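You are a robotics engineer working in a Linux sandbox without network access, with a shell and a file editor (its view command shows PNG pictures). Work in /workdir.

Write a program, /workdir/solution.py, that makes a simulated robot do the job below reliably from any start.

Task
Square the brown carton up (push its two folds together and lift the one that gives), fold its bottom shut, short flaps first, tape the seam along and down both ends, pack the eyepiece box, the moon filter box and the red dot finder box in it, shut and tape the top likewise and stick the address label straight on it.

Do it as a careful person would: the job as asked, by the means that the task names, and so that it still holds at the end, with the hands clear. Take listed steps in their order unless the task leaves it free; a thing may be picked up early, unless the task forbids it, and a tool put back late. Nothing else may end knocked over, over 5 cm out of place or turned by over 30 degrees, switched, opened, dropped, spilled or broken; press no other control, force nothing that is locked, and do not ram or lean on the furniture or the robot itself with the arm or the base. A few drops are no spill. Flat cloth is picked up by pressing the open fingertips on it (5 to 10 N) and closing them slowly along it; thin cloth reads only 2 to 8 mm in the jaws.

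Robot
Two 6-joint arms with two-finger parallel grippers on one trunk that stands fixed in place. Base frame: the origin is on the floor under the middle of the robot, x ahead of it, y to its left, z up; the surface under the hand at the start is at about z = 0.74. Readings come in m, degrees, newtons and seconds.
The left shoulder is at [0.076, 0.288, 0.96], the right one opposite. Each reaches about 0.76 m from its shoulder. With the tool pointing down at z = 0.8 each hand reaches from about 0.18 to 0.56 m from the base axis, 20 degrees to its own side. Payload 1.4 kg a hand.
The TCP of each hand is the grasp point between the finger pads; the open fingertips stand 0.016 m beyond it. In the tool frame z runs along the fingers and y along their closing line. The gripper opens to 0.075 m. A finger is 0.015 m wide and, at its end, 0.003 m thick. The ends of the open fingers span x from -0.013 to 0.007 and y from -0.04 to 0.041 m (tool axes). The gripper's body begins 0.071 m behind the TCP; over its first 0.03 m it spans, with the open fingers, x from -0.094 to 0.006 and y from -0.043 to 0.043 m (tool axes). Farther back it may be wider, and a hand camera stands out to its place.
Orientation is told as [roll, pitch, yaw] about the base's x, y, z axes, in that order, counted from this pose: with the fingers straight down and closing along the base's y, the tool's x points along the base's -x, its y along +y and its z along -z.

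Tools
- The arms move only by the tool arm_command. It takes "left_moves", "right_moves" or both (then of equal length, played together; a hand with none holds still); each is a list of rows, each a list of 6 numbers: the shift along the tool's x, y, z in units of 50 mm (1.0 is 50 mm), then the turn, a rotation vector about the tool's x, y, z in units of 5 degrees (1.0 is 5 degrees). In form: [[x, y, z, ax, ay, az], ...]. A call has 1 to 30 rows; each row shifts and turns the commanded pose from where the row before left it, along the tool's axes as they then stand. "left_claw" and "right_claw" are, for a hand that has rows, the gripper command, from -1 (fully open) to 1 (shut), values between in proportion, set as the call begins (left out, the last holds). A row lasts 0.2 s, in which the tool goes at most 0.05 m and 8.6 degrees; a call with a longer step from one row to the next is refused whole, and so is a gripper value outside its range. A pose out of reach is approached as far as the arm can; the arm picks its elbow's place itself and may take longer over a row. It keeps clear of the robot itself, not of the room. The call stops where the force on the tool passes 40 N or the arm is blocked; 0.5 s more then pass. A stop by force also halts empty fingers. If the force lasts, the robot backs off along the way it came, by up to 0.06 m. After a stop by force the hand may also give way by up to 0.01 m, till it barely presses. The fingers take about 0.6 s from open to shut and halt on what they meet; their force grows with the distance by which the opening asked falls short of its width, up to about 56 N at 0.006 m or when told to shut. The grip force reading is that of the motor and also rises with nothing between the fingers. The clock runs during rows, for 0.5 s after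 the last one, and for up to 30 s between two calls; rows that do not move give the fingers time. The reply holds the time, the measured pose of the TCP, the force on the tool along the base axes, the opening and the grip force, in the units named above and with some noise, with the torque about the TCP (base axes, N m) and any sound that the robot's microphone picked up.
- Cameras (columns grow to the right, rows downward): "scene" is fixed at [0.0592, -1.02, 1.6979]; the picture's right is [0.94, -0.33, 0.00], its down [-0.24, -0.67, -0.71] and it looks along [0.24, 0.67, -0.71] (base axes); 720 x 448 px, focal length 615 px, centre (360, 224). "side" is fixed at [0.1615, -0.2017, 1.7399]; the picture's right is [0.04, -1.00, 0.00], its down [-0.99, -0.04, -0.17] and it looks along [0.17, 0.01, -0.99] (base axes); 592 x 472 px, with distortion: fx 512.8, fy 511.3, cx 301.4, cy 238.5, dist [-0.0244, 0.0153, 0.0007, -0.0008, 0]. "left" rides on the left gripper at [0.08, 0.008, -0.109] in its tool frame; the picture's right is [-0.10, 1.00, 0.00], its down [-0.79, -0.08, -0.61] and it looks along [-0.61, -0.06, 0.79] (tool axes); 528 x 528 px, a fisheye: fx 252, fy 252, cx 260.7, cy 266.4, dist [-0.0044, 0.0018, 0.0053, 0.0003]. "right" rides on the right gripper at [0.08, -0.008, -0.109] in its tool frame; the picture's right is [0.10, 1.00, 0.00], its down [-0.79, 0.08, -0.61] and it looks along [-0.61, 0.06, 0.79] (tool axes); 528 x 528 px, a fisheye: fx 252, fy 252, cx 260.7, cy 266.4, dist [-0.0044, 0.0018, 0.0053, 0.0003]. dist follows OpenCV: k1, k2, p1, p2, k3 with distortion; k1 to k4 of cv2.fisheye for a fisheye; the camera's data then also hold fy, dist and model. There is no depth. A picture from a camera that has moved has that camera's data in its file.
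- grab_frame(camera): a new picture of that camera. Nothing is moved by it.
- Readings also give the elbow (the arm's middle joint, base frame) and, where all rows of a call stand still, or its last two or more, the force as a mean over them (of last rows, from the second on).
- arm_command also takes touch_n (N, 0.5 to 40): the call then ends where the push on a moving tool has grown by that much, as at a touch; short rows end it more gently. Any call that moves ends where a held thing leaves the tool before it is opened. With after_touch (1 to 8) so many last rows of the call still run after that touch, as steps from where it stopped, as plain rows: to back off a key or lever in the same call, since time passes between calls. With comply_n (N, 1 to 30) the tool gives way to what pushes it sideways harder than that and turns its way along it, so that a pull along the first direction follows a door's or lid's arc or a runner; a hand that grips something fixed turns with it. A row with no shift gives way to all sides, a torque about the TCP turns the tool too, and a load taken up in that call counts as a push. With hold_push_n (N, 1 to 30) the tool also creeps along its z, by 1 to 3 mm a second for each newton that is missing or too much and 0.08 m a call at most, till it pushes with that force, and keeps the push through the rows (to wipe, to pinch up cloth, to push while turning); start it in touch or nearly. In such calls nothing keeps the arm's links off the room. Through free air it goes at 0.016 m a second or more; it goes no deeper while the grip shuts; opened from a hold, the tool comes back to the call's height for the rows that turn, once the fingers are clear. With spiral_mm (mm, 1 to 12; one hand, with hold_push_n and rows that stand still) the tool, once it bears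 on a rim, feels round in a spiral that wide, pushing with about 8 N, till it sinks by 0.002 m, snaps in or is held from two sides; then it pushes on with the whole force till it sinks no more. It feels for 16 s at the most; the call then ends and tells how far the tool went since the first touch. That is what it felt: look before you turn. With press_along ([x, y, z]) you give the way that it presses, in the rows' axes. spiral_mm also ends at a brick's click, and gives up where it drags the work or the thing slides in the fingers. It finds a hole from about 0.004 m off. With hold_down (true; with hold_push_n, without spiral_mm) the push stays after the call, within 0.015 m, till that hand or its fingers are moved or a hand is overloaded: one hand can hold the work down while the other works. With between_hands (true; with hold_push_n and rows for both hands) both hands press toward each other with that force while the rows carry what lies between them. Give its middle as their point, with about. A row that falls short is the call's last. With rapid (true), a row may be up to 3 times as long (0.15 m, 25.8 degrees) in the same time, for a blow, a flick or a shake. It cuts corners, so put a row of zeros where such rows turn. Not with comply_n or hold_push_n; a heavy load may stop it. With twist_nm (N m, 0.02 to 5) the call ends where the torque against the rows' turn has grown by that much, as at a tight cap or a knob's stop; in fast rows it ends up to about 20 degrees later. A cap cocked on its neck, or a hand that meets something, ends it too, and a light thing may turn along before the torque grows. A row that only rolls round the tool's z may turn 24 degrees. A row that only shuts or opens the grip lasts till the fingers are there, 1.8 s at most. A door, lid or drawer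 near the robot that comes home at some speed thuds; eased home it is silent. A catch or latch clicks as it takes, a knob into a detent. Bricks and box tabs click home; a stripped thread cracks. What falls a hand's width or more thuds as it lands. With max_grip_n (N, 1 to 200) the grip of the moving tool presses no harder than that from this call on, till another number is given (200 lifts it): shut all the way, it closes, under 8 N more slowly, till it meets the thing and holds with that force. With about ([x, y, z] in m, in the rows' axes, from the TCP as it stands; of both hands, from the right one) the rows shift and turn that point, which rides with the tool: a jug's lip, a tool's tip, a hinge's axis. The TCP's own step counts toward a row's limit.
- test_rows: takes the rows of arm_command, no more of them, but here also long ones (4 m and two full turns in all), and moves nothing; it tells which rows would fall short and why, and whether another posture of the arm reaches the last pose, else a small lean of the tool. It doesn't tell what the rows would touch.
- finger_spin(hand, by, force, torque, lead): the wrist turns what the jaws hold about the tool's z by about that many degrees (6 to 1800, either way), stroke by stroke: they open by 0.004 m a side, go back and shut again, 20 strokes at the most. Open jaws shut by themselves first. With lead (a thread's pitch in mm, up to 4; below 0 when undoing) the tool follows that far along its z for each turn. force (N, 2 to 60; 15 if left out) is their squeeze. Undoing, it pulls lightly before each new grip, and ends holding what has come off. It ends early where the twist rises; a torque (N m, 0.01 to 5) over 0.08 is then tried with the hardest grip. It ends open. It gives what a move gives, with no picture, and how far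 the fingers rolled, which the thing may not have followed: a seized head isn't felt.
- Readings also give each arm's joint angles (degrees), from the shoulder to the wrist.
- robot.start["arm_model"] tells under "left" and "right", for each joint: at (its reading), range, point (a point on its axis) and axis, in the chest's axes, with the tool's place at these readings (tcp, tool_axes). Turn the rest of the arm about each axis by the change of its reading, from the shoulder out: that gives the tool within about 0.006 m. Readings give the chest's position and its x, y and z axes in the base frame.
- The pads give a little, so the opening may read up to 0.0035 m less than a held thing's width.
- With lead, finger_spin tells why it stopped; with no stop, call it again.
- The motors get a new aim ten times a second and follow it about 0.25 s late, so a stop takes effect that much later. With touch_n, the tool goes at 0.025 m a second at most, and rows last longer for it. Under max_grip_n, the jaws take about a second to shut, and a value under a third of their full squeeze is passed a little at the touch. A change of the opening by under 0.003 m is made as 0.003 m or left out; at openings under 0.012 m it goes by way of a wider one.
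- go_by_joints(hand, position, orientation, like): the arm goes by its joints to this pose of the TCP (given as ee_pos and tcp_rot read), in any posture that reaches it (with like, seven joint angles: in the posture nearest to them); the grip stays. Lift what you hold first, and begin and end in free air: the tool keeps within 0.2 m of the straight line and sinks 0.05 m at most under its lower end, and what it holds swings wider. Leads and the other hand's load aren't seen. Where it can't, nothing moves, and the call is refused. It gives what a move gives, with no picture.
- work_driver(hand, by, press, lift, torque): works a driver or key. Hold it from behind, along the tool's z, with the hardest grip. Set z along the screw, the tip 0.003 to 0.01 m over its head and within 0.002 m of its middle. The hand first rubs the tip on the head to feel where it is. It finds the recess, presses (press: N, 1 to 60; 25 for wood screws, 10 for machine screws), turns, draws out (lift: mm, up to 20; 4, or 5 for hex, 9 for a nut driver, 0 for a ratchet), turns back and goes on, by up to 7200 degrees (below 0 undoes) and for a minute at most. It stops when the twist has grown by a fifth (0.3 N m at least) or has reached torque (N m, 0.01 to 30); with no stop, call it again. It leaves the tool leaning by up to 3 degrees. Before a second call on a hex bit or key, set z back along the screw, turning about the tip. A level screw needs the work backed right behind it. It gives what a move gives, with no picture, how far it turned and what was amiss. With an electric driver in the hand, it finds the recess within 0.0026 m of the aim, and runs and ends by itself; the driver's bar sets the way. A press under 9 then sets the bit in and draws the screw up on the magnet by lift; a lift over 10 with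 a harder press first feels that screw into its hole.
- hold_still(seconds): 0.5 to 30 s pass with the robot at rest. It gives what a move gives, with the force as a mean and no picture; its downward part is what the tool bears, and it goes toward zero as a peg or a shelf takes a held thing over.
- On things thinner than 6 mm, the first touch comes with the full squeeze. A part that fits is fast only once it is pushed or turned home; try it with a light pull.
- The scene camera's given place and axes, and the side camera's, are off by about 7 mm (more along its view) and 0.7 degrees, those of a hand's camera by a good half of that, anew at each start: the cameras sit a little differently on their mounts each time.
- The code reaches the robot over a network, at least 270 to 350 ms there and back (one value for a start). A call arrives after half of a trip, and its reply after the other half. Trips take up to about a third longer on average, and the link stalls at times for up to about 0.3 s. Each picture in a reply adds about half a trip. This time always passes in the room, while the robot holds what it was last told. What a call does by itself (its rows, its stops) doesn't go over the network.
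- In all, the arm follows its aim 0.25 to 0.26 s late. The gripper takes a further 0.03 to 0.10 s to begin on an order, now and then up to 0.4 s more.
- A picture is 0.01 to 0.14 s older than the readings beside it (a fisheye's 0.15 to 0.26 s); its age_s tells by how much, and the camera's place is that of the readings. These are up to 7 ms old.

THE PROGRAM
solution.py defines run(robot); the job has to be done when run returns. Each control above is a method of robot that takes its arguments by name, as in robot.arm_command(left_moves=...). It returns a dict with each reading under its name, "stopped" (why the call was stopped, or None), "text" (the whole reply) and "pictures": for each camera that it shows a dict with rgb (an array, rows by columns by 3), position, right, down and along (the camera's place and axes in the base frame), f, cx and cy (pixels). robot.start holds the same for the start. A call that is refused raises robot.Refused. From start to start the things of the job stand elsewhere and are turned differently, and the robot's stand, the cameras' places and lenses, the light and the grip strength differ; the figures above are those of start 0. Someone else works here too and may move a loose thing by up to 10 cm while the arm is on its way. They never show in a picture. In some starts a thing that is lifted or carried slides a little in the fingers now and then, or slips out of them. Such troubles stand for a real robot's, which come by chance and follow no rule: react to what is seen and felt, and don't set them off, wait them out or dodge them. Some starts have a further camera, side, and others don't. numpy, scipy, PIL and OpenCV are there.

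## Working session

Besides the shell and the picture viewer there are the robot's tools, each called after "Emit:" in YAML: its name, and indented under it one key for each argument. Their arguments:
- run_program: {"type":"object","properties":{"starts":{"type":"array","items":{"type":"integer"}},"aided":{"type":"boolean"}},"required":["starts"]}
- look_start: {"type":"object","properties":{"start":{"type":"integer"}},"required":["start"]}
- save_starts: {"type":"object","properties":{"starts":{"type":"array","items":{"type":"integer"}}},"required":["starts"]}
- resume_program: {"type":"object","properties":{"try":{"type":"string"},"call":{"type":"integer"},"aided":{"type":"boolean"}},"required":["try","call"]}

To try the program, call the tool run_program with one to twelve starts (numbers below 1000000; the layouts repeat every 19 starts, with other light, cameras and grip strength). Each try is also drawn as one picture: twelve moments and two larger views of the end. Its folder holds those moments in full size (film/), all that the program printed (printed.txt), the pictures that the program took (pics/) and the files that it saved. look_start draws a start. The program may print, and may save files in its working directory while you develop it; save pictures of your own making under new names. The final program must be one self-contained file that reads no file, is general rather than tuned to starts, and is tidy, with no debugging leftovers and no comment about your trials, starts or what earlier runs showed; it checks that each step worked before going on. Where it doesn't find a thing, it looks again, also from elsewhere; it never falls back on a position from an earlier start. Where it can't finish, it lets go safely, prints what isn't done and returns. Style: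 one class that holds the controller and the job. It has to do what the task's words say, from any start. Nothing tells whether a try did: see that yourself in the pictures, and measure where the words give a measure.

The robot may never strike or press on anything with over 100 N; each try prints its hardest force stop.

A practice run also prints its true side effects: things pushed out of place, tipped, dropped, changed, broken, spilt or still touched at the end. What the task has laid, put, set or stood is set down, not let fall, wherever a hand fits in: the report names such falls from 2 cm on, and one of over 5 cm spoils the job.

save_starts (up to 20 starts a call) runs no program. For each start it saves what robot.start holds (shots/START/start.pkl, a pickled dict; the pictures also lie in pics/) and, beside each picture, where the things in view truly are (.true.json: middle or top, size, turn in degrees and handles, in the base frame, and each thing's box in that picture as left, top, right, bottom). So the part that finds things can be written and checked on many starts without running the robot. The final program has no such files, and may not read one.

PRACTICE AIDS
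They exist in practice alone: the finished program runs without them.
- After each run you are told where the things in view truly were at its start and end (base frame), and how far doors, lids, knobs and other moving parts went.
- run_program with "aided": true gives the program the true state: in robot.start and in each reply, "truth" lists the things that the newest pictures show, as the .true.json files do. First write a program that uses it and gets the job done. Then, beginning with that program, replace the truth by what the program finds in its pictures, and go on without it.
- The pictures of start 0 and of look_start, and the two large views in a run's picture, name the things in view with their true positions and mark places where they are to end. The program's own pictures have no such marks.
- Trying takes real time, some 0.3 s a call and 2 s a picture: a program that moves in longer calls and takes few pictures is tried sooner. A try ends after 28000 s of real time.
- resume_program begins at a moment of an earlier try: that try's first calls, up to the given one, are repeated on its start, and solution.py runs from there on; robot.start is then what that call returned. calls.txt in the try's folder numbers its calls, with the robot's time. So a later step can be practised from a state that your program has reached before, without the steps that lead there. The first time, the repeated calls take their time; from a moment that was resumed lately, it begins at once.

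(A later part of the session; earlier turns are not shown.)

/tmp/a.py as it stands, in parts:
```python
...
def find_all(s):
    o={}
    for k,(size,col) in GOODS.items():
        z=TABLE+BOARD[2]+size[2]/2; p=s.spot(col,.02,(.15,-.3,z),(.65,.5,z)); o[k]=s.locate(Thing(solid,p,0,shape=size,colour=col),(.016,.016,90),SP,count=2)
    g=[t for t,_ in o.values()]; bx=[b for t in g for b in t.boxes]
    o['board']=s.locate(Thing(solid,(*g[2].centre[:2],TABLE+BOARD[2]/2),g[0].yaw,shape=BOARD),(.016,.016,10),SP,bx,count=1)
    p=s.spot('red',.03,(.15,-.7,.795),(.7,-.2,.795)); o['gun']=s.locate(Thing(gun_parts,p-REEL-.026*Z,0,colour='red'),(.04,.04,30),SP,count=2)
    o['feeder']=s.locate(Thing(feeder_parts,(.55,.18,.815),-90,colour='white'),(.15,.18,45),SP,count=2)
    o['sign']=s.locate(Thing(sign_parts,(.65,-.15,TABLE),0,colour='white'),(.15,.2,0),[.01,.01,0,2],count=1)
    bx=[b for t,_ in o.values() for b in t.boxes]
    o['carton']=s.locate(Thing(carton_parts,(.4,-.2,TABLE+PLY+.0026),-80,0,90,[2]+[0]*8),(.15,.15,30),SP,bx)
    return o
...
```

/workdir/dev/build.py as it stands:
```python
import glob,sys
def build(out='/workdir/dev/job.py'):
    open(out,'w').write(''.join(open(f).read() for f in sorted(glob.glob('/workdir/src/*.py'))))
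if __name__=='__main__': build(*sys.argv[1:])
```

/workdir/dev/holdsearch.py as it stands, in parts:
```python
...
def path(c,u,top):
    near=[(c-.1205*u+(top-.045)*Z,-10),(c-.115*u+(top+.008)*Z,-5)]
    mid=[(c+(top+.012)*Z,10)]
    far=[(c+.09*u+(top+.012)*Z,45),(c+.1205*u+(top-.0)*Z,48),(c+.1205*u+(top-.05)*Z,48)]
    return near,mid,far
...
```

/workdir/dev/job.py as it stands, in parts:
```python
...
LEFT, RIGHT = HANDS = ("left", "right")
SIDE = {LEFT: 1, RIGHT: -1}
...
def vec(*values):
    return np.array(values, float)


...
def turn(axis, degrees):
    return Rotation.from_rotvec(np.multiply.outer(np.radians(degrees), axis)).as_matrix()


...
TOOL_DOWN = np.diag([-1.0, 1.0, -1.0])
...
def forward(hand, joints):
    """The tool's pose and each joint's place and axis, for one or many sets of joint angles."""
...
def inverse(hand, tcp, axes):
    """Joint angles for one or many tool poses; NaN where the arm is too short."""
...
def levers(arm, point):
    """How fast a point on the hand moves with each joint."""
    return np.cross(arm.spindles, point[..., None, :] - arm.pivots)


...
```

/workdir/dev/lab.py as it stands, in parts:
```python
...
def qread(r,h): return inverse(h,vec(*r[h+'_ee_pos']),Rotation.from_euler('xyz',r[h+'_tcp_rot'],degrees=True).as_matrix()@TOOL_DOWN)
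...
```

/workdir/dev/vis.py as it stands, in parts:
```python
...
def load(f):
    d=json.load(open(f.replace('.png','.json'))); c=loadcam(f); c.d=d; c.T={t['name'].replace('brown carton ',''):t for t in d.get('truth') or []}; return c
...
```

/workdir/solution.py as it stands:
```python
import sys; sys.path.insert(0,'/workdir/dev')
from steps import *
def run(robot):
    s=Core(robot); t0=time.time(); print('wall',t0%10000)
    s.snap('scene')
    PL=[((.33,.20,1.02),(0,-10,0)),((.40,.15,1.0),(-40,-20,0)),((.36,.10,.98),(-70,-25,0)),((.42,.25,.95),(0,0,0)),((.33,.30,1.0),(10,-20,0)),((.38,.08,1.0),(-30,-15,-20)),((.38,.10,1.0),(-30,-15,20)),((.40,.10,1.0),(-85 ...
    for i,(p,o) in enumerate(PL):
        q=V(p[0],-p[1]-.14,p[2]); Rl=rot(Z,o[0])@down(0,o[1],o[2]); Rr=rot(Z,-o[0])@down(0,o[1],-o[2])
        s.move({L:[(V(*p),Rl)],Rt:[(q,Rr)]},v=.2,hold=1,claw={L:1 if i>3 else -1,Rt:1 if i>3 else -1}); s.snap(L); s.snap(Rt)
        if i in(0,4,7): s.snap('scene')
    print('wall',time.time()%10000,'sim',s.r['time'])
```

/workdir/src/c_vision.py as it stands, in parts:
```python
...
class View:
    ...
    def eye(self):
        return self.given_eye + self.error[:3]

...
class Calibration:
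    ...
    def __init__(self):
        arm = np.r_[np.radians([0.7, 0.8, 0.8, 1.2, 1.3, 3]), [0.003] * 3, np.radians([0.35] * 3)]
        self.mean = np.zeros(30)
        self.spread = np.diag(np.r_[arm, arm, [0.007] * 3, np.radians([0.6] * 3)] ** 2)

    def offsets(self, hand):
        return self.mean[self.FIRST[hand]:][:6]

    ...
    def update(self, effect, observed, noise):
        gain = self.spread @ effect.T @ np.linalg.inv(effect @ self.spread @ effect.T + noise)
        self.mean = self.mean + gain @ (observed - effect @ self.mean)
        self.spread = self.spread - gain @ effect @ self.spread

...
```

```bash
cd /workdir; for r in 044 045 047; do echo "=== $r"; cat runs/${r}_start4/solution.py; echo "--- out"; cut -c1-170 runs/${r}_start4/printed.txt | head -50; done
```

```text
=== 044
import sys; sys.path.insert(0,'/workdir/dev')
from steps import *
import world
def run(robot):
    s=Core(robot); s.changes(); world.ROLLER[:]=(.1455,-.0355,0)
    s.to(L,V(.33,.10,1.02),down(-30,-15))
    t=s.T['brown carton']; u=dirv(t['yaw']+180); n=np.cross(u,Z); c=V(*t['centre'][:2],0)+.0767*n; top=.9205
    def go(a,z,tau,F=(0,0,0),tag='',**k):
        s.move({Rt:[gunpose(c+a*u+(top+z)*Z,u,tau,F)]},hold=1,**k); r,G=roller(s); r=r-c-top*Z
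        s.show(f'{tag} roller {V(r@u,r@n,r[2])*1000//1} tau {np.degrees(np.arcsin(-G[:,0]@u)):.0f}',(Rt,)); return r@u,r[2]
    gun_ready(s,V(.46,-.439,.769),np.eye(3),[gunpose(c-.175*u+.94*Z,u,-10)]); s.show('gun'); s.mark()
    R=side(L,u,32); q=c+.055*u+top*Z; sp=support(R,0,-Z)
    s.to(L,q-sp+.07*Z,R,claw=-.7)
    s.move({L:[loaded(L,q-sp+z*Z,R,-F*Z,q+z*Z) for z,F in((.04,4),(.015,10),(0,15))]},v=.06,hold=1); s.show('hold',(L,))
    go(-.145,-.06,-10,v=.06); s.snap(L)
    a0,_=go(-.1205,-.06,-10,6*u,'press',v=.04); s.mark()
    if s.dry: a0=-.1205
    go(a0,-.03,-10,6*u+2*Z,'up',v=.04); go(a0,-.008,-10,5*u+2*Z,'up',v=.04)
    go(a0+.005,.004,-8,4*u-1*Z,'edge',v=.03); go(a0+.015,.006,-5,2*u-5*Z,'edge',v=.03); _,z0=go(-.05,.006,0,2*u-7*Z,'top',v=.04); s.snap('scene'); s.mark()
    s.move({L:[(q-sp+.01*Z,R),(q-sp+.05*Z+.02*u,R)]},v=.1)
    R2=tilted(90,58,270); q2=c+.01*u+.042*n+top*Z; sp2=support(R2,0,-Z)
    s.move({L:[(q2-sp2+.03*Z+.06*Y,R2)]},claw={L:1})
    if s.dry: z0=.004
    for a,tau in((.0,15),(.04,30),(.075,42)): go(a,z0,tau,u-7*Z,'top',v=.04,w=25)
    s.to(L,q2-sp2+.025*Z); s.move({L:[loaded(L,q2-sp2,R2,-13*Z,q2)]},v=.06,hold=1); s.show('hold',(L,)); s.snap('scene'); s.mark()
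    go(.09,z0,42,-6*Z,'top',v=.03); go(.10,z0,42,-4*Z,'top',v=.03); go(.108,z0-.004,42,-3*Z,'edge',v=.03)
    a1,_=go(.11,z0-.012,42,-3*u-Z,'edge',v=.03); a1,_=go(.11,z0-.02,42,-5*u-Z,'wall',v=.03)
    for z in(-.035,-.05,-.065): go(.11,z0+z,42,-5*u-Z,'wall',v=.03)
    s.snap('scene'); s.mark()
    for tau in(32,22): go(.11,z0-.06,tau,-4*u,'cut',w=15)
    go(.135,z0-.055,30,v=.04); go(.14,.04,20); go(.0,.08,0); s.to(L,q2-sp2+.04*Z,R2); s.snap('scene'); s.to(L,c+.16*u+.95*Z,side(L,u,40)); s.snap(L); s.mark()
--- out
[175] staged |r 434,-539,848 e-5,1,-9 r0,1,-0 F-0,1,-0 w51 G=480,-462,769,55,0 yello=613,-598,743,0,0 red l=613,-723,743,0,0 yello=728,-566,747,-90,90
[184] gun |l 331,100,1021 e1,-0,1 r-0,-0,0 F-0,1,-1 w0 |r 585,-292,1131 e1,-4,-29 r1,6,-2 F-2,1,-5 w22 C=349,-189,866,-46,90 G=591,-305,1080,146,88 fB=45 goods=428,256,74
== mark 184 t=374.0 
[186] hold |l 371,-95,936 e31,-39,68 r-12,-10,0 F-0,-0,16 w63 lB=90 bB=88 fB=90 rB=90 bT=0
[187]  roller [-148.   -2.  -66.] tau -11 |r 567,-273,1044 e0,-5,-36 r1,7,-1 F3,-1,-3 w22 G=572,-286,992,150,88
[189] press roller [-110.   -4.  -63.] tau -13 |r 544,-253,1044 e30,-32,-12 r-6,-7,-6 F6,-5,-4 w22 G=549,-267,994,149,88
== mark 189 t=386.1 
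[190] up roller [-110.   -1.  -33.] tau -11 |r 539,-247,1076 e34,-34,-21 r-7,-7,-7 F4,-4,-6 w22 G=546,-263,1026,148,88
     > heard: rip
[191] up roller [-111.   -1.  -11.] tau -11 |r 539,-247,1099 e28,-30,-25 r-6,-4,-7 F3,-5,-5 w22 G=546,-263,1049,148,89
     > heard: rip
[192] edge roller [-102.    0.    3.] tau -9 |r 529,-238,1114 e21,-21,-11 r-4,-4,-5 F2,-2,-2 w22 G=537,-253,1065,151,89
     > heard: rip
[193] edge roller [-74.  -2.   6.] tau -9 |r 510,-217,1117 e5,-2,4 r1,-0,-0 F1,-0,1 w22 G=516,-231,1068,158,88
     > heard: rip
[194] top roller [-30.  -2.   5.] tau -4 |r 464,-176,1120 e8,-2,20 r1,-3,-0 F1,0,3 w22 G=473,-193,1073,-153,88
     > heard: rip
== mark 195 t=395.8 
[198] top roller [6. 4. 7.] tau 13 |r 398,-109,1122 e12,1,29 r2,-5,-1 F1,-0,3 w22 G=415,-136,1082,-49,88
     > heard: rip, rip
[199] top roller [46.  5.  8.] tau 28 |r 332,-48,1110 e10,0,29 r2,-4,-1 F2,-1,3 w22 G=356,-82,1079,-46,89
     > heard: rip
[200] top roller [83.  5.  8.] tau 40 |r 279,-0,1091 e7,-2,21 r1,-3,-1 F1,0,3 w22 G=307,-38,1069,-45,89
     > heard: rip
[202] hold |l 431,-83,929 e13,-22,81 r-12,-5,-3 F-2,4,13 w0 C=347,-190,866,-46,90
== mark 203 t=415.7 
[204] top roller [89.  1.  8.] tau 41 |r 270,6,1087 e5,-2,11 r-0,-2,-0 F0,-1,1 w22 G=297,-33,1067,-46,89
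[205] top roller [93.  0.  8.] tau 43 |r 264,11,1085 e4,-4,-4 r-2,-1,-1 F1,-1,-2 w22 G=291,-28,1065,-47,89
[206] edge roller [100.   0.   8.] tau 43 |r 260,15,1085 e4,-5,-5 r-2,-0,-1 F0,-2,-2 w22 G=286,-23,1065,-46,89
     > heard: rip
[207] edge roller [84. -8.  9.] tau 45 |r 265,9,1079 e1,2,-8 r-1,2,0 F1,-0,-0 w22 G=289,-30,1062,-49,89
[208] wall roller [ 67. -20.   7.] tau 48 |r 270,0,1069 e-0,2,-6 r-1,2,1 F0,0,-2 w22 G=292,-41,1055,-52,87
[209] wall roller [ 62. -15.   6.] tau 49 |r 273,-1,1067 e2,1,7 r-0,-0,0 F-0,0,2 w22 G=295,-42,1054,-51,89
[210] wall roller [ 55. -14.   6.] tau 51 |r 274,-2,1062 e4,-0,18 r-1,-2,0 F-1,1,4 w22 G=298,-44,1051,-50,90
[211] wall roller [ 50. -11.   4.] tau 53 |r 275,-1,1056 e5,0,27 r-2,-4,-0 F-1,1,8 w22 G=299,-45,1047,-51,91
== mark 212 t=428.6 
[213] cut roller [39. -7.  5.] tau 44 |r 300,-26,1080 e9,-11,13 r-4,-5,-3 F-2,-2,4 w22 G=322,-68,1062,-51,92
[214] cut roller [44. 15.  8.] tau 32 |r 323,-43,1104 e7,-7,15 r-1,-4,-2 F-1,-1,2 w22 C=349,-189,866,-46,90 G=345,-79,1075,-44,95
     > heard: snap, rip
[215]  roller [131.  13. -30.] tau 30 |r 267,14,1070 e3,-2,-12 r-2,1,-1 F-0,0,-4 w22 G=290,-20,1039,-45,90
     > heard: rip, rip
[216]  roller [139.   4.  41.] tau 20 |r 283,-3,1151 e-1,2,-37 r-5,4,0 F-0,-2,-6 w22 G=300,-32,1114,-50,87
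[217]  roller [-4.  0. 81.] tau 1 |r 432,-149,1198 e-1,-3,-35 r-1,7,-1 F-1,0,-6 w22 G=442,-169,1151,-76,87
     > heard: snap
== mark 221 t=445.2 
=== 045
import sys; sys.path.insert(0,'/workdir/dev')
from steps import *
import world
def run(robot):
    s=Core(robot); s.changes(); world.ROLLER[:]=(.1455,-.0355,0)
    t=s.T['brown carton']; u=dirv(t['yaw']+180); n=np.cross(u,Z); c=V(*t['centre'][:2],0)+.0767*n; top=.9205
    def go(a,z,tau,F=(0,0,0),tag='',**k):
        s.move({Rt:[gunpose(c+a*u+(top+z)*Z,u,tau,F)]},hold=1,**k); r,G=roller(s); r=r-c-top*Z
        s.show(f'{tag} roller {V(r@u,r@n,r[2])*1000//1} tau {np.degrees(np.arcsin(-G[:,0]@u)):.0f}',(Rt,)); return r@u,r[2]
    if not held(s): return
    R2=tilted(90,58,270); q2=c+.01*u+.042*n+top*Z; sp2=support(R2,0,-Z)
    z0=.007
    for a in np.arange(.095,.15,.008):
        a1,z1=go(a,z0,42,-4.5*Z,'top',v=.04)
        if z1<z0-.010: break
    if s.dry: a1=.12
    go(a1,z0-.02,42,-Z,'edge',v=.03)
    a1,_=go(a1-.002,z0-.022,42,-4*u,'wall',v=.03)
    if s.dry: a1=.12
    for z in(-.035,-.05,-.065,-.075): go(a1,z0+z,42,-5*u-Z,'wall',v=.03)
    s.snap('scene'); s.mark()
    for tau in(32,22): go(a1,z0-.06,tau,-4*u,'cut',w=15)
    go(a1+.025,z0-.055,30,v=.04); go(.14,.04,20); go(.0,.08,0); s.to(L,q2-sp2+.04*Z,R2); s.snap('scene'); s.to(L,c+.16*u+.95*Z,side(L,u,40)); s.snap(L); s.mark()
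--- out
[204] top roller [89.  0.  8.] tau 42 |r 262,17,1085 e4,-4,-2 r-2,-1,-0 F0,-1,-2 w22 G=286,-23,1065,-49,89
     > heard: rip
[205] top roller [96.  0.  8.] tau 43 |r 257,23,1084 e5,-5,-3 r-2,-1,-0 F0,-2,-1 w22 G=281,-18,1065,-49,89
[206] top roller [115.  -7. -12.] tau 40 |r 247,31,1069 e1,-2,-18 r-2,2,-0 F0,-1,-4 w22 G=270,-8,1047,-51,87
[207] edge roller [118.   2. -13.] tau 40 |r 247,36,1068 e1,0,-16 r-2,3,0 F1,0,-3 w22 G=271,-3,1046,-49,88
[208] wall roller [110.   0. -13.] tau 42 |r 250,33,1065 e-10,19,-12 r4,5,4 F-2,3,-3 w22 G=271,-5,1044,-49,88
[209] wall roller [106.  -1. -25.] tau 42 |r 250,29,1054 e-13,22,-4 r6,5,5 F-4,3,-4 w22 C=352,-194,866,-46,90 G=273,-9,1033,-49,89
     > heard: rip
[210] wall roller [107.  -1. -38.] tau 42 |r 250,29,1040 e-13,22,-2 r6,5,5 F-4,3,-2 w22 G=273,-8,1019,-49,89
[211] wall roller [107.  -1. -54.] tau 42 |r 250,30,1024 e-13,22,-2 r6,5,5 F-4,4,-3 w22 G=273,-9,1004,-49,89
     > heard: rip
[212] wall roller [107.  -1. -64.] tau 42 |r 250,29,1014 e-13,22,-2 r6,5,5 F-4,4,-3 w22 G=273,-9,994,-49,89
== mark 213 t=430.4 
[214] cut roller [108.  -3. -61.] tau 33 |r 267,11,1034 e-16,19,-28 r1,6,6 F-3,2,-6 w22 G=287,-23,1005,-50,87
     > heard: snap
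[215] cut roller [112.   3. -53.] tau 22 |r 289,-8,1055 e-18,21,-28 r1,7,6 F-5,4,-3 w22 G=306,-38,1019,-49,88
[216]  roller [135.  -1. -49.] tau 29 |r 257,23,1051 e-1,-4,-28 r-4,4,0 F0,-1,-4 w22 G=278,-13,1019,-51,88
[217]  roller [136.   4.  39.] tau 20 |r 280,5,1149 e3,1,-36 r-6,4,0 F-0,0,-6 w22 G=294,-24,1111,-51,88
[218]  roller [-8.  4. 81.] tau 1 |r 424,-147,1198 e5,-2,-36 r-2,7,-1 F-1,0,-5 w22 G=432,-166,1150,-72,88
== mark 222 t=447.2 
=== 047
import sys; sys.path.insert(0,'/workdir/dev')
from steps import *
import world
def run(robot):
    s=Core(robot); s.changes()
    s.to(L,V(.30,.10,1.02),down(-30,-15))
    c,G=V(.48,-.462,.769),rot(Z,55); g=grasp(10,1); p,R=c+G@g[0],G@g[1]; W=V(0,0,4.5)
    P=lambda z:loaded(Rt,p+z*Z,R,W,at=c+G@V(.03,0,0))
    if held(s):
        s.move({Rt:[P(.15)]}); s.move({Rt:[P(.03)]},v=.1); s.move({Rt:[P(0),(p,R)]},v=.04,hold=1); s.show('down',(Rt,)); s.grip(Rt,-.35); s.by(Rt,.12*Z); s.show('free',(Rt,))
    s.to(Rt,V(.40,-.35,.98),down(0,-20),claw=1); s.mark()
    c,u=s.upright(); psi=psi_of(u); n=np.cross(u,Z); print(c,psi)
    K={h:choose(h,lambda **k:[sq_pose(h,V(*c[:2],z),psi,g,F,t=35,**k) for z,g,F in((.96,.04,0),(.794,.03,0),(.794,0,5),(.915,0,5))],k=(.5,.7,1),ph=(10,0,-10,-20,-30,-40,-50)) for h in SG}
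    def both(seq,**k): s.move({h:[sq_pose(h,*a,t=35,**K[h],up=.45 if len(a)>3 else 0) for a in seq] for h in (L,Rt)},**k)
    c=V(*c[:2],.794)+.018*n
    both([(c+.17*Z,psi,.04)],claw={L:1,Rt:1}); both([(c,psi,.03)]); both([(c,psi,0,5)],v=.05); s.show('sq'); s.mark()
    for z in (.81,.83,.85,.87,.89,.915):
        c[2]=z; both([(c,psi,0,5)],v=.05,hold=1); s.show(f'z{z}')
        if z in(.85,.89): s.snap('scene')
    s.snap('scene'); s.mark()
    c[2]=.895; both([(c,psi,0,5)],v=.05,hold=1); s.show('low'); c[2]=.868; both([(c,psi,0,4)],v=.04,hold=1); s.show('down'); both([(c,psi,.03)],v=.06); both([(c+.10*Z,psi,.05)]); s.show('free'); s.snap('scene'); s.mark()
--- out
[226] down |r 473,-514,777 e7,-0,13 r1,-3,0 F-0,0,2 w22 G=481,-456,778,58,5 yello=613,-598,743,0,0 rT=0
[228] free |r 461,-510,875 e-5,3,-9 r1,1,-0 F1,-1,-0 w51 G=480,-457,769,56,0
== mark 229 t=466.7 
[ 0.407 -0.141  0.866] 134.620563298581
# choose left (np.float64(38.58973050377832), {'k': 0.5, 'ph': 10}, 51.77453036241525, np.float64(0.02572648700251888))
# choose right (28.81359038936173, {'k': 0.5, 'ph': -40}, 28.81359038936173, np.float64(0.03940794622036703))
[232] sq |l 341,-30,810 e-16,30,-16 r6,6,2 F-7,12,5 w0 |r 485,-230,798 e21,-28,2 r-2,-2,-5 F6,-10,1 w0 C=346,-182,881,-53,96
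== mark 232 t=473.7 
[233] z0.81 |l 342,-30,812 e-14,29,-31 r6,6,3 F-3,9,-2 w0 |r 477,-229,807 e13,-27,-5 r-2,-0,-4 F4,-9,-0 w0 C=342,-179,888,-54,97
[234] z0.83 |l 342,-29,828 e-14,30,-34 r6,6,3 F-3,10,-2 w0 |r 478,-229,826 e12,-27,-7 r-2,-0,-4 F3,-9,-2 w0 C=342,-179,905,-54,97 rT=2
[235] z0.85 |l 341,-28,848 e-14,30,-34 r6,6,3 F-2,8,-2 w0 |r 477,-228,845 e11,-26,-9 r-2,-0,-4 F2,-9,-1 w0 C=342,-178,925,-54,97
[237] z0.87 |l 341,-28,867 e-13,30,-33 r6,7,3 F-4,9,-2 w0 |r 478,-228,864 e12,-26,-10 r-2,-0,-4 F2,-9,-2 w0 C=343,-179,943,-54,97
[238] z0.89 |l 341,-27,887 e-12,30,-33 r6,7,3 F-3,10,-2 w0 |r 479,-228,884 e12,-26,-11 r-2,-1,-4 F2,-9,-1 w0 C=343,-178,962,-54,96
[240] z0.915 |l 342,-27,912 e-10,29,-31 r7,6,3 F-3,10,-2 w0 |r 480,-228,910 e12,-26,-10 r-2,-1,-4 F2,-9,-1 w0 C=344,-178,988,-54,96
== mark 241 t=484.1 
[242] low |l 344,-28,907 e-9,29,-17 r6,6,3 F-2,9,-1 w0 |r 483,-229,904 e16,-26,4 r-2,-2,-4 F4,-10,2 w0 C=345,-178,980,-54,95
[243] down |l 345,-30,879 e-4,25,-16 r5,4,4 F-1,8,-1 w0 |r 486,-229,879 e15,-23,7 r-1,-2,-4 F2,-8,1 w0 C=347,-180,951,-54,93
[245] free |l 294,-5,970 e0,-0,-9 r1,0,0 F0,0,-1 w0 |r 524,-256,970 e-2,2,-2 r0,1,-0 F-2,1,-1 w0 C=346,-193,866,-50,90
== mark 246 t=491.4 
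```

```bash
cd /workdir; ls /tmp/pv*; cat > /tmp/f.py <<'E'
import sys; sys.path.insert(0,'/workdir/dev')
from lab import *
np.set_printoptions(precision=1)
N=np.r_[[.0012]*3,[.003]*3]
for st in(4,7,2,18,9,15):
    cal,V,_=pickle.load(open(f'/tmp/pv{st}.pkl','rb')); V=[v for v in V if v[0]!='scene']
    S=cal.spread.copy()
    for f in (0,12): S[f:f+6,f:f+6]=np.diag(np.radians([4]*6)**2)
    A=np.vstack([v[3] for v in V]); e=np.concatenate([v[4] for v in V])-A@cal.mean
    Ki=np.linalg.inv(A@S@A.T+np.diag(np.tile(N,len(V))**2)); th=cal.mean+S@A.T@Ki@e; P=S-S@A.T@Ki@A@S
    for h,f in((LEFT,0),(RIGHT,12)):
        o=th[f:f+6]; out=[]
        for p,pit in(((.32,.1,.95),0),((.4,.2,.8),-20),((.42,-.1,.8),-30),((.3,.3,.8),0)):
            p=vec(p[0],p[1]*SIDE[h],p[2]); R=turn(Z,np.degrees(np.arctan2(p[1]-.3*SIDE[h],p[0])))@turn(Y,pit)@TOOL_DOWN; q=inverse(h,p,R); out.append((forward(h,q+o).tcp-p)*1000)
        print(st,h[0],np.degrees(o),'+-',np.degrees(np.sqrt(np.diag(P)[f:f+6])),*out)
E
python /tmp/f.py
```

```text
/tmp/pv15.pkl
/tmp/pv18.pkl
/tmp/pv2.pkl
/tmp/pv4.pkl
/tmp/pv7.pkl
/tmp/pv9.pkl
4 l [ 0.   1.  -1.4  1.   1.1  1.8] +- [0.1 0.2 0.2 0.2 0.1 0.3] [2.5 0.3 0.4] [ 3.1  0.9 -0.9] [ 2.   0.3 -2.8] [2.9 1.7 0.4]
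4 r [ 0.4  0.3  0.1 -0.3  0.8 -2.9] +- [0.1 0.2 0.2 0.2 0.1 0.3] [ 2.  -1.4 -2. ] [ 0.5 -2.1 -1.6] [ 0.6 -0.7 -2.2] [ 0.  -3.  -1.4]
7 l [-0.4  0.8 -1.6  1.5  0.3  4.4] +- [0.1 0.2 0.2 0.2 0.1 0.3] [ 0.7 -0.8  2.6] [ 2.8 -0.8  0.7] [ 1.7  0.  -0.7] [ 3.  -0.8  2. ]
7 r [-0.8  0.5 -0.5  0.1 -2.2 -1.9] +- [0.1 0.2 0.2 0.2 0.1 0.3] [ 1.4  1.1 -0.6] [ 1.7  0.1 -0.9] [ 3.  -1.3 -1.9] [ 1.9  1.3 -0.6]
2 l [-0.8  4.3 -5.   5.5  0.2 -3.2] +- [0.1 0.2 0.2 0.2 0.1 0.3] [ 3.2  7.4 -0.5] [ 1.9  8.  -8.3] [  3.7  12.1 -18.6] [0.8 6.6 0.2]
2 r [-0.7 -1.8  2.4 -2.6 -1.  -1.9] +- [0.1 0.2 0.2 0.2 0.1 0.3] [ 2.  -2.1 -0.9] [-0.2 -3.4  2.6] [ 5.1 -2.7  6.8] [-1.4 -1.7 -0.9]
18 l [-1.1  2.9 -2.9  3.3 -0.8 -0.3] +- [0.1 0.2 0.2 0.2 0.1 0.3] [ 1.   4.2 -2.3] [-0.6  4.8 -7.3] [  2.2   9.3 -14.9] [-1.3  2.3 -1.3]
18 r [ 0.8 -1.2  0.6 -1.2  2.1  1.8] +- [0.1 0.2 0.2 0.2 0.1 0.3] [2.4 1.5 3.4] [4.2 1.3 5.6] [1.3 5.4 9.6] [ 4.3 -1.4  2.4]
9 l [-0.7 -0.3  0.1 -0.3 -2.  -1.1] +- [0.1 0.2 0.2 0.2 0.1 0.3] [ 0.  -1.4  1.4] [ 1.2 -1.2  1.8] [ 2.  -0.2  2.8] [ 1.5 -2.1  0.9]
9 r [-1.6  1.9 -1.7  1.9 -2.   3.8] +- [0.1 0.2 0.2 0.2 0.1 0.3] [ 0.5 -0.7 -2. ] [-0.3 -1.8 -5. ] [ 3.2 -6.6 -9.9] [-0.5  1.7 -1.3]
15 l [-0.1  1.3 -1.4  1.2  1.2  1.5] +- [0.1 0.2 0.2 0.2 0.1 0.3] [ 2.6  1.5 -0.9] [ 2.2  2.3 -2.5] [ 2.2  2.3 -5.3] [ 1.6  2.7 -0.5]
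15 r [-0.6  2.4 -2.8  3.1 -1.5 -1.3] +- [0.1 0.2 0.2 0.2 0.1 0.3] [-1.  -0.4 -0.3] [-0.2 -0.  -4.8] [ -1.1  -3.8 -10.9] [0.4 1.1 0.1]
```

```bash
cd /workdir; cat >> /tmp/f.py <<'E'
        r=pickle.load(open(f'shots/{st}/start.pkl','rb')); q=qread(r,h); a=forward(h,q); print('      at start',a.tcp*1000,(forward(h,q+o).tcp-a.tcp)*1000, 'mount',th[f+6:f+9]*1000,np.degrees(th[f+9:f+12]))
E
python /tmp/f.py | grep start
```

```text
      at start [335.1 211.4 956.3] [2.7 1.1 0.9] mount [-0.1  2.9  2.8] [0.5 0.2 0.4]
      at start [ 317.5 -105.8  956.5] [ 0.8 -2.  -2.2] mount [ 2.5 -1.4 -4.7] [-0.1  0.   0. ]
      at start [291.2 161.3 979.4] [ 2.1 -1.3  3.4] mount [ 3.1 -0.1 -0.5] [ 0.3  0.1 -0.1]
      at start [ 315.8 -102.8  956.8] [1.1 1.  0.3] mount [-0.9 -1.3  0. ] [-0.6  0.  -0.1]
      at start [365.2 239.6 956.5] [-0.2  7.7  0.7] mount [ 0.6  2.7 -4.4] [ 0.1 -0.2  0.2]
      at start [325.2 -79.7 956.4] [ 1.7 -2.2 -0.1] mount [-1.1 -6.4 -3.4] [-0.3 -0.1 -0.1]
      at start [ 256.    92.1 1009.8] [1.7 2.6 0.1] mount [-3.4  5.2 -0.8] [0.2 0.1 0.1]
      at start [ 306.3 -130.   955.8] [3.  0.8 2.2] mount [ 2.2  0.6 -9.4] [-0.2  0.3 -0.3]
      at start [314.7 114.4 956.7] [-0.2 -1.5  2. ] mount [1.8 1.7 0.5] [-0.1 -0.2  0.1]
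      at start [ 310.  -120.4  988.8] [ 2.3  0.5 -0.7] mount [ 2.2 -0.5 -2.2] [-1.   0.  -0.3]
      at start [271.6  39.4 957.2] [ 3.7  0.8 -1.5] mount [-3.3  0.9  3.2] [-0.3  0.5  0.3]
      at start [ 283.7 -175.6 1026.1] [-1.2  0.7  3. ] mount [ 3.9  0.3 -2.7] [-0.1  0.4  0.1]
```

```bash
cd /workdir; python - <<'E'
s=open('src/c_vision.py').read()
old=s[s.index("        arm = np.r_[np.radians([0.7"):s.index("    def offsets(self, hand):")]
new='''        arm = np.r_[np.radians([1.5, 3, 3, 3.5, 2, 3]), [0.003, 0.003, 0.004], np.radians([0.35] * 3)]
        self.mean = np.zeros(30)
        self.spread = np.diag(np.r_[arm, arm, [0.007] * 3, np.radians([0.6] * 3)] ** 2)
        for hand in HANDS:  # Amid the workspace the offsets turn the tool but hardly shift it.
            arm, effect = forward(hand, inverse(hand, vec(0.3, 0.15 * SIDE[hand], 0.93), TOOL_DOWN)), np.zeros((3, 30))
            effect[:, self.FIRST[hand]:][:, :6] = levers(arm, arm.tcp).T
            self.update(effect, np.zeros(3), 0.003 ** 2 * np.eye(3))

'''
s=s.replace(old,new); open('src/c_vision.py','w').write(s)
E
python dev/build.py; sed -i "s/(.04,.04,30),SP,count=2)/(.06,.06,30),SP,count=2)/" /tmp/a.py; (python /tmp/a.py 4 7 2 > /tmp/o1 &  python /tmp/a.py 18 9 15 > /tmp/o2; wait; cat /tmp/o1 /tmp/o2)
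```

```text
start 4 [ 2.7 19.   3.7] scores [83 82 65 66 73 88 87 63] [82 85 72 64 72 86 84 62]
   truthfit [83 84 72 67 71 85 84 64]
   left [ 0.3  0.2 -0.4  0.9  0.8  2.2] [ 0.1  1.  -1.6  1.3  1.   1.8] [-0.5  1.6  3.2]
   right [ 1.   0.1 -0.3  0.5  1.1 -2.4] [ 0.5  0.7 -0.7  0.3  0.9 -2.8] [ 2.4 -1.1 -4.6]
   eyel abs[-5.4 -0.7] rel[-0.9  1.5 -0.5] 0.0
   feel abs[-5.4  0.5] rel[-1.6  1.8 -0.7] 0.4
   carl abs[-6.3  1.6] rel[-3.6  2.1 -1.6] -1.0
   carr abs[-6.3  1.6] rel[-3.8 -1.2 -2. ] -1.0
   gunr abs[-2.8  1.8] rel[-2.3 -2.2 -2.1] 0.3
start 7 [ 2.6 16.9  2.4] scores [80 79 60 59 21 87 92 62] [80 83 70 56 18 84 84 62]
   truthfit [80 82 70 60 68 83 82 63]
   left [-0.2  0.3 -0.8  1.3  0.3  4.4] [-0.3  0.8 -1.7  1.6  0.2  4.4] [ 3.  -0.4 -0.4]
   right [-0.7 -0.1  0.4 -0.1 -2.3 -1.7] [-0.8  0.8 -1.2  0.7 -2.2 -1.9] [-1.6 -0.9  1.4]
   eyel abs[-2.8  0.4] rel[ 0.5  0.7 -0.1] 0.5
   feel abs[-3.3  0.9] rel[-1.3  1.  -0.4] -0.3
   carl abs[-3.3  1.8] rel[nan nan nan] -0.1
   carr abs[-3.3  1.8] rel[ 1.3  1.3 -1.7] -0.1
   gunr abs[-139.2   18.8] rel[-135.5   15.    -1. ] 14.5
start 2 [ 2.2 13.   2.4] scores [75 83 70 75 64 84 49 56] [72 82 71 76 62 80 50 57]
   truthfit [58 67 65 69 62 68 74 57]
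   left [-0.4  3.5 -4.1  5.8  0.1 -2.1] [-0.6  4.3 -5.1  5.8  0.3 -2.9] [ 0.7  2.1 -5.3]
   right [ 0.2 -0.5  0.6 -0.8 -0.7 -1.8] [-0.4 -1.   1.3 -1.7 -0.9 -1.7] [-0.8 -5.8 -3.6]
   eyel abs[-10.5   1.2] rel[-4.8  1.2 -0.4] 1.4
   feel abs[-13.2   2. ] rel[-8.2  3.8 -0.6] 1.1
   carl abs[-9.8  1.3] rel[-5.5 -0.7 -1.5] -0.0
   carr abs[-9.8  1.3] rel[-8.7 -1.9  1.3] -0.0
   gunr abs[-1.3  3.7] rel[-3.   0.9  1.1] 0.6
start 18 [ 3.3 15.9  4.9] scores [79 80 73 81 68 85 81 61] [80 81 78 78 64 84 85 59]
   truthfit [81 82 78 80 65 83 82 60]
   left [-0.8  2.3 -2.1  3.3 -0.8  0.4] [-1.1  3.  -3.4  3.9 -0.9 -0.4] [-2.9  4.5 -1.1]
   right [ 1.2 -1.3  1.3 -1.5  2.   1.7] [ 0.8 -1.   0.6 -1.1  2.   1.7] [ 2.5  0.5 -8.5]
   eyel abs[-5.7 -0.3] rel[ 0.1 -2.2  0.9] 0.8
   feel abs[-7.2  1.5] rel[-2.   3.4  0.7] 0.6
   carl abs[-2.8  1.3] rel[ 2.   1.  -0.5] 0.4
   carr abs[-2.8  1.3] rel[1.2 0.3 0.3] 0.4
   gunr abs[-0.2  4.7] rel[1.5 0.8 0.8] 0.9
start 9 [ 1.4 19.3  2.4] scores [84 83 74 69 69 86 87 61] [80 82 75 67 67 83 85 61]
   truthfit [80 81 76 67 66 82 85 61]
   left [-0.3 -0.6  0.7 -0.7 -1.8 -1.1] [-0.6 -0.4  0.1 -0.3 -1.9 -1.1] [1.5 1.8 0.8]
   right [-1.3  1.  -1.1  2.2 -2.   4.7] [-1.6  2.3 -2.4  2.4 -2.1  3.7] [ 2.   1.  -2.6]
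   eyel abs[-0.3 -0.7] rel[1.9 0.1 0.2] 0.3
   feel abs[-1.7 -2.5] rel[-0.1 -0.4  0.2] -0.2
   carl abs[-7.9  0.7] rel[-5.3  1.9  0. ] -1.9
   carr abs[-7.9  0.7] rel[-2.6 -0.6 -2.8] -1.9
   gunr abs[-7.6  1.4] rel[-4.6 -3.2 -3.1] 0.0
start 15 [ 2.1 14.3  2. ] scores [81 85 65 79 69 87 87 63] [82 83 79 78 68 85 86 63]
   truthfit [82 84 78 78 67 84 85 63]
   left [ 0.6  0.6 -0.6  1.1  1.3  1.7] [ 0.1  1.2 -1.3  1.3  1.2  1.5] [-3.   0.7  3.6]
   right [-0.6  1.3 -1.4  2.9 -1.4 -1. ] [-0.5  2.8 -3.4  3.5 -1.4 -1.4] [ 4.3  0.1 -2.8]
   eyel abs[-5.3 -1. ] rel[-1.  -1.6 -0.9] 0.3
   feel abs[-4.3 -2. ] rel[-0.3  0.4 -0.8] -0.5
   carl abs[-6.8  0.7] rel[-1.5  1.5 -2. ] -0.3
   carr abs[-6.8  0.7] rel[ 1.2  2.8 -1.6] -0.3
   gunr abs[-8.1  0.9] rel[-1.7 -3.3 -1.7] -0.3
```

```bash
cd /workdir; cat > /tmp/g.py <<'E'
import sys; sys.path.insert(0,'/workdir/dev')
from lab import *
np.set_printoptions(precision=2)
def load(run):
    o=[]; f=open(run+'/log.pkl','rb')
    while True:
        try: o.append(pickle.load(f))
        except EOFError: return o
for run in sorted(glob.glob('runs/048_start*')):
    L=load(run)
    for h in HANDS:
        rows=[]
        for a,b in zip(L,L[1:]):
            q0,q1=qread(a[3],h),qread(b[3],h); c=inverse(h,*b[2][h])
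            if abs(q1-q0).max()>.02: rows.append(np.r_[np.degrees(q1-c),np.degrees(q1-q0)])
        rows=np.array(rows); out=[]
        for j in range(6):
            m=abs(rows[:,6+j])>2; A=np.c_[np.ones(m.sum()),-np.sign(rows[m,6+j])]; x=np.linalg.lstsq(A,rows[m,j],rcond=None)[0]; out.append((*x,(rows[m,j]-A@x).std()))
        out=np.array(out); print(run[-7:],h[0],'const',out[:,0],'lag',out[:,1],'res',out[:,2])
E
python /tmp/g.py; python - <<'E'
import pickle
f=open('/workdir/runs/045_start4/log.pkl','rb'); x=pickle.load(f); print(x[3]['text']); print(x[3].keys())
E
```

```text
start15 l const [ 0.03 -0.43  0.34 -0.07 -0.    0.05] lag [0.2  0.19 0.09 0.22 0.39 0.55] res [0.12 0.43 0.47 0.45 0.14 0.16]
start15 r const [-0.01 -0.1   0.13 -0.11  0.07  0.04] lag [0.21 0.46 0.41 0.56 0.44 0.36] res [0.13 0.33 0.4  0.26 0.12 0.08]
start18 l const [ 0.08 -0.4   0.39 -0.18  0.08  0.09] lag [0.2  0.42 0.33 0.3  0.37 0.48] res [0.07 0.49 0.57 0.47 0.12 0.09]
start18 r const [-0.11 -0.27  0.33  0.02 -0.08 -0.07] lag [0.25 0.43 0.32 0.22 0.42 0.43] res [0.1  0.35 0.49 0.4  0.09 0.12]
_start2 l const [ 0.04 -0.18  0.09 -0.06  0.08  0.  ] lag [0.24 0.41 0.31 0.38 0.46 0.49] res [0.07 0.44 0.39 0.37 0.17 0.07]
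_start2 r const [-0.06 -0.22  0.4  -0.18 -0.03 -0.04] lag [0.25 0.5  0.41 0.47 0.42 0.34] res [0.1  0.31 0.36 0.3  0.12 0.08]
_start4 l const [ 0.07 -0.22  0.12 -0.05  0.05 -0.  ] lag [0.25 0.34 0.27 0.22 0.54 0.54] res [0.17 0.38 0.38 0.32 0.14 0.22]
_start4 r const [ 0.02 -0.33  0.37 -0.13  0.02 -0.03] lag [0.26 0.48 0.51 0.38 0.42 0.51] res [0.12 0.41 0.5  0.24 0.13 0.25]
_start7 l const [-0.1  -0.1   0.04 -0.06  0.07  0.02] lag [0.2  0.25 0.38 0.22 0.4  0.41] res [0.11 0.46 0.59 0.43 0.1  0.14]
_start7 r const [-0.08  0.06  0.23 -0.14  0.05 -0.09] lag [0.24 0.4  0.17 0.1  0.32 0.34] res [0.13 0.37 0.43 0.27 0.15 0.14]
_start9 l const [ 0.   -0.29  0.33 -0.22 -0.08 -0.08] lag [0.36 0.46 0.45 0.17 0.48 0.35] res [0.11 0.39 0.44 0.25 0.11 0.22]
_start9 r const [-0.06 -0.24  0.51 -0.14  0.   -0.19] lag [0.29 0.45 0.21 0.25 0.44 0.52] res [0.05 0.38 0.34 0.2  0.15 0.17]
time: 417.9
left_ee_pos: [0.4311, -0.0832, 0.9289]
left_tcp_rot: [-56.1, 1.4, 0.1]
left_force: [-2.2, 2.9, 13.9]
left_moment: [-0.09, -0.02, 0.04]
left_grip_width: 0.0
left_finger_force: 46.1
left_joint angles: [30.4, 42.7, 0.0, 78.2, 22.8, 43.8, 47.2]
left_elbow: [0.2322, 0.199, 1.1541]
right_ee_pos: [0.2616, 0.0174, 1.0851]
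right_tcp_rot: [-79.6, -46.7, 119.2]
right_force: [0.4, -1.2, -1.9]
right_moment: [-0.12, -0.2, 0.03]
right_grip_width: 0.0218
right_finger_force: 60.0
right_joint angles: [77.4, -19.3, 0.0, 136.7, -18.1, 130.2, -36.8]
right_elbow: [0.045, -0.3652, 1.2089]
right joints allow a turn about the tool's z of: [150.0, -80.0]
chest position: [-0.0001, 0.0, 0.96]
chest axes: [[1.0, 0.0, 0.0002], [0.0, 1.0, -0.0001], [-0.0002, 0.0001, 1.0]]
heard: rip
dict_keys(['stopped', 'text', 'time', 'left_ee_pos', 'left_tcp_rot', 'left_force', 'left_moment', 'left_grip_width', 'left_finger_force', 'left_joint angles', 'left_elbow', 'right_ee_pos', 'right_tcp_rot', 'right_force', 'right_moment', 'right_grip_width', 'right_finger_force', 'right_joint angles', 'right_elbow', "right joints allow a turn about the tool's z of", 'chest position', 'chest axes', 'heard', 'truth'])
```

View /workdir/v/m.png

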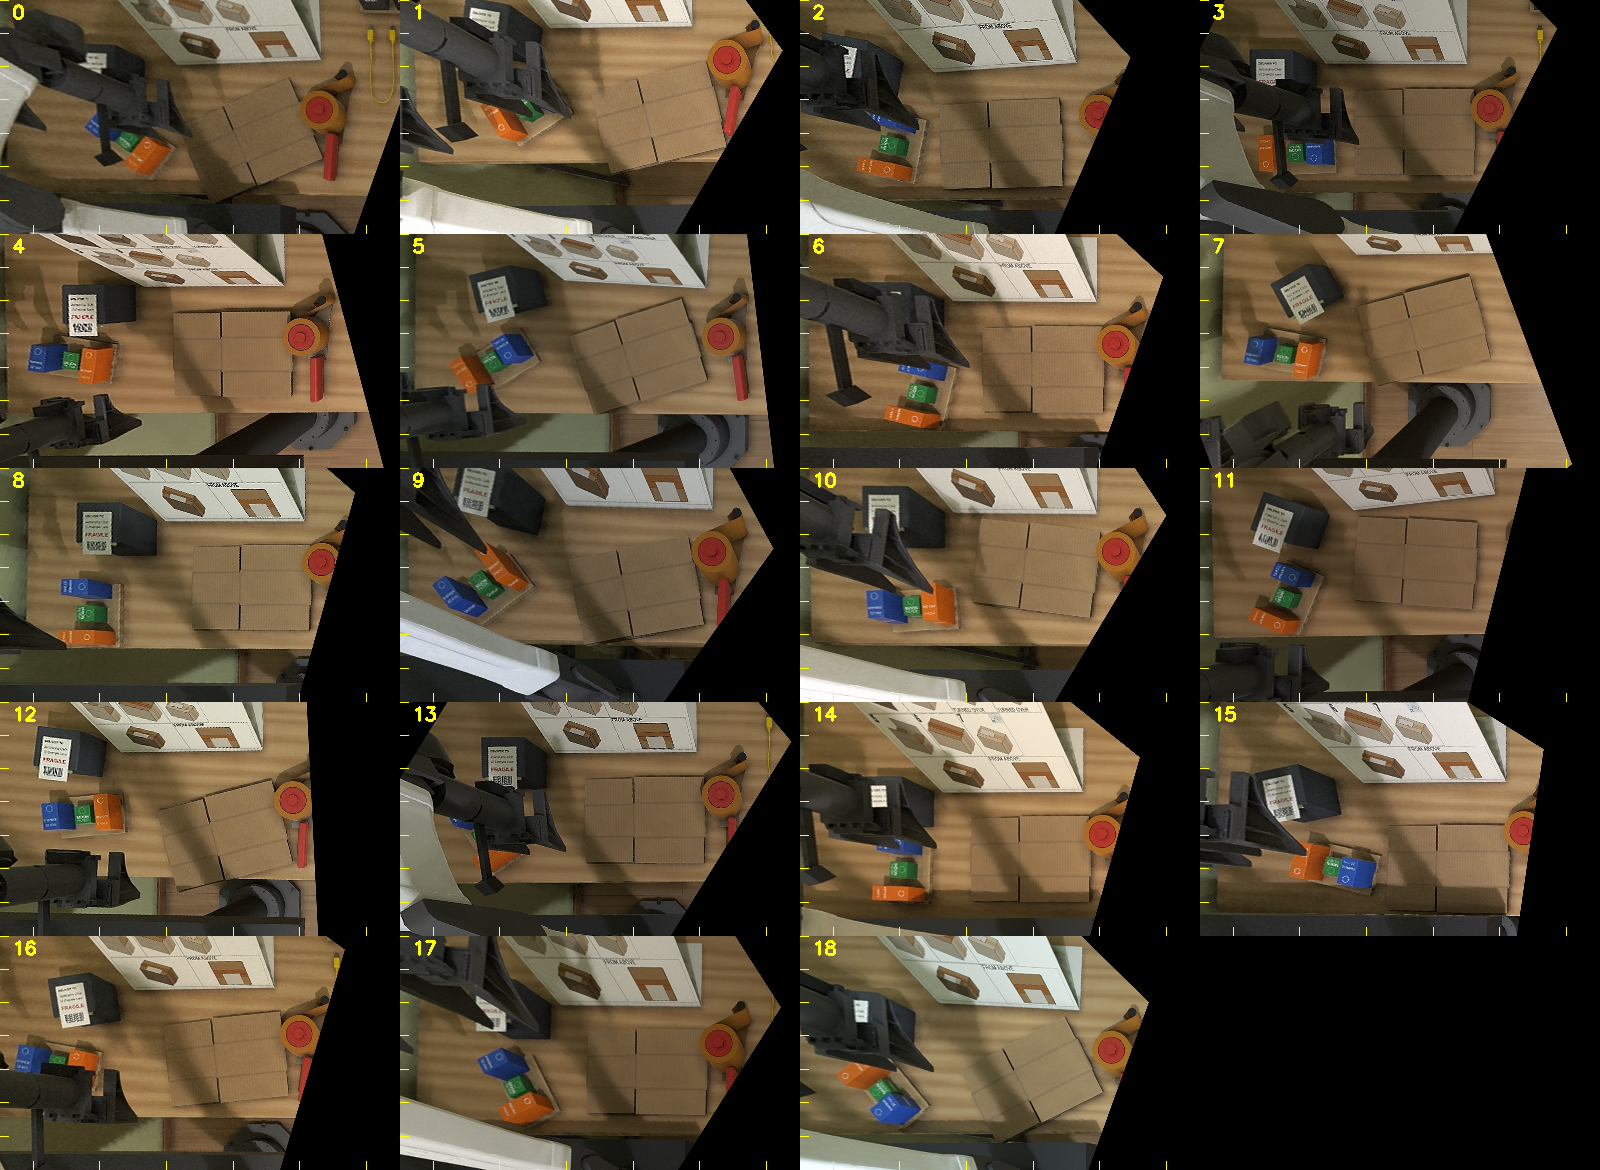

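```bash
cd /workdir; cat runs/048_start4/solution.py; ls runs/048_start4/my | grep png | tr '\n' ' '; cat dev/dry.py; ls runs/048_start4/ runs/048_start4/pics | head -30
```

```text
import sys; sys.path.insert(0,'/workdir/dev')
from steps import *
def run(robot):
    s=Core(robot); t0=time.time(); print('wall',t0%10000)
    s.snap('scene')
    PL=[((.33,.20,1.02),(0,-10,0)),((.40,.15,1.0),(-40,-20,0)),((.36,.10,.98),(-70,-25,0)),((.42,.25,.95),(0,0,0)),((.33,.30,1.0),(10,-20,0)),((.38,.08,1.0),(-30,-15,-20)),((.38,.10,1.0),(-30,-15,20)),((.40,.10,1.0),(-85,-45,0)),((.33,.20,1.02),(0,-10,0))]
    for i,(p,o) in enumerate(PL):
        q=V(p[0],-p[1]-.14,p[2]); Rl=rot(Z,o[0])@down(0,o[1],o[2]); Rr=rot(Z,-o[0])@down(0,o[1],-o[2])
        s.move({L:[(V(*p),Rl)],Rt:[(q,Rr)]},v=.2,hold=1,claw={L:1 if i>3 else -1,Rt:1 if i>3 else -1}); s.snap(L); s.snap(Rt)
        if i in(0,4,7): s.snap('scene')
    print('wall',time.time()%10000,'sim',s.r['time'])
001_scene.png 003_left.png 004_right.png 005_scene.png 007_left.png 008_right.png 010_left.png 011_right.png 013_left.png 014_right.png 016_left.png 017_right.png 018_scene.png 020_left.png 021_right.png 023_left.png 024_right.png 026_left.png 027_right.png 028_scene.png 030_left.png 031_right.png # dry.py START  |  dry.py RUN CALL (also arms dev/resume.txt)
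import sys, os, glob, json, pickle, runpy
sys.path.insert(0,'/workdir/dev')
from geo import *
class Fake:
    class Refused(Exception): pass
    def __init__(s,a):
        if len(a)==1:
            n=int(a[0]); s.start=pickle.load(open(f'/workdir/shots/{n}/start.pkl','rb')); T={}
            for f in glob.glob(f'/workdir/shots/{n}/pics/*.true.json'):
                for t in json.load(open(f))['things']: T[t['name']]=t
            G={4:(.46,-.439,0),5:(.458,-.504,6),2:(.39,-.428,-6),18:(.394,-.478,1)}.get(n)
            if G: T['red tape gun']={'name':'red tape gun','centre':[G[0],G[1],.769],'yaw':G[2],'tilt':0}
            s.start['truth']=list(T.values()); s.pics=s.start['pictures']
        else:
            run=os.path.basename(glob.glob(f'/workdir/runs/{int(a[0]):03d}_*')[0]); open('/workdir/dev/resume.txt','w').write(f'{run} {a[1]}'); print('resume',run,a[1])
            st=pickle.load(open(f'/workdir/runs/{run}/state.pkl','rb'))[int(a[1])]; s.start=dict(st[2]); s.start['pictures']={}
            s.pics=pickle.load(open(f'/workdir/shots/{int(run.split("start")[1].split("_")[0])%19}/start.pkl','rb'))['pictures']
        s.r=dict(s.start); s.P={h:(np.array(s.r[h+'_ee_pos']),rpy2R(s.r[h+'_tcp_rot'])) for h in('left','right')}
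        if len(a)>1: s.P=dict(st[0])
    def rep(s):
        r=dict(s.r); r['pictures']={}; r['stopped']=None; r['text']=''
        for h,(p,R) in s.P.items(): r[h+'_ee_pos']=list(p); r[h+'_tcp_rot']=list(R2rpy(R))
        return r
    def arm_command(s,**k):
        for h in('left','right'):
            rows=k.get(h+'_moves',[]); assert len(rows)<=30
            for row in rows:
                p,R=s.P[h]; row=np.array(row); assert np.linalg.norm(row[:3])<=1.0001 and np.linalg.norm(row[3:])*5<=8.6 or k.get('rapid'),row
                s.P[h]=(p+R@row[:3]*.05,R@Rot.from_rotvec(np.radians(row[3:]*5)).as_matrix())
        s.r['time']+=0.85+0.2*max(len(k.get(h+'_moves',[])) for h in s.P)
        return s.rep()
    def go_by_joints(s,hand,position,orientation,like=None): s.P[hand]=(np.array(position),rpy2R(orientation)); s.r['time']+=3; return s.rep()
    def hold_still(s,seconds): s.r['time']+=seconds; return s.rep()
    def grab_frame(s,camera): r=s.rep(); r['pictures']={camera:s.pics[camera]}; return r
os.makedirs('/tmp/dry',exist_ok=True); os.chdir('/tmp/dry')
import io, contextlib
f=Fake(sys.argv[1:]); buf=io.StringIO()
try:
    with contextlib.redirect_stdout(buf): runpy.run_path('/workdir/solution.py')['run'](f)
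    print('dry ok, t=',round(f.r['time'],1))
except Exception as e:
    import traceback; print(traceback.format_exception(e)[-1][-300:],[l.split("\n")[0][-40:] for l in traceback.format_exception(e)[:-1] if "workdir" in l][1:])

print('\n'.join(l for l in buf.getvalue().split('\n') if '!!' in l or l.startswith('#'))[:2500])
runs/048_start4/:
calls.txt
film
film.png
log.pkl
my
pics
printed.txt
solution.py

runs/048_start4/pics:
000_left.json
000_left.png
000_right.json
000_right.png
000_scene.json
000_scene.png
000_side.json
000_side.png
001_scene.json
001_scene.png
003_left.json
003_left.png
004_right.json
004_right.png
005_scene.json
005_scene.png
007_left.json
007_left.png
008_right.json
```

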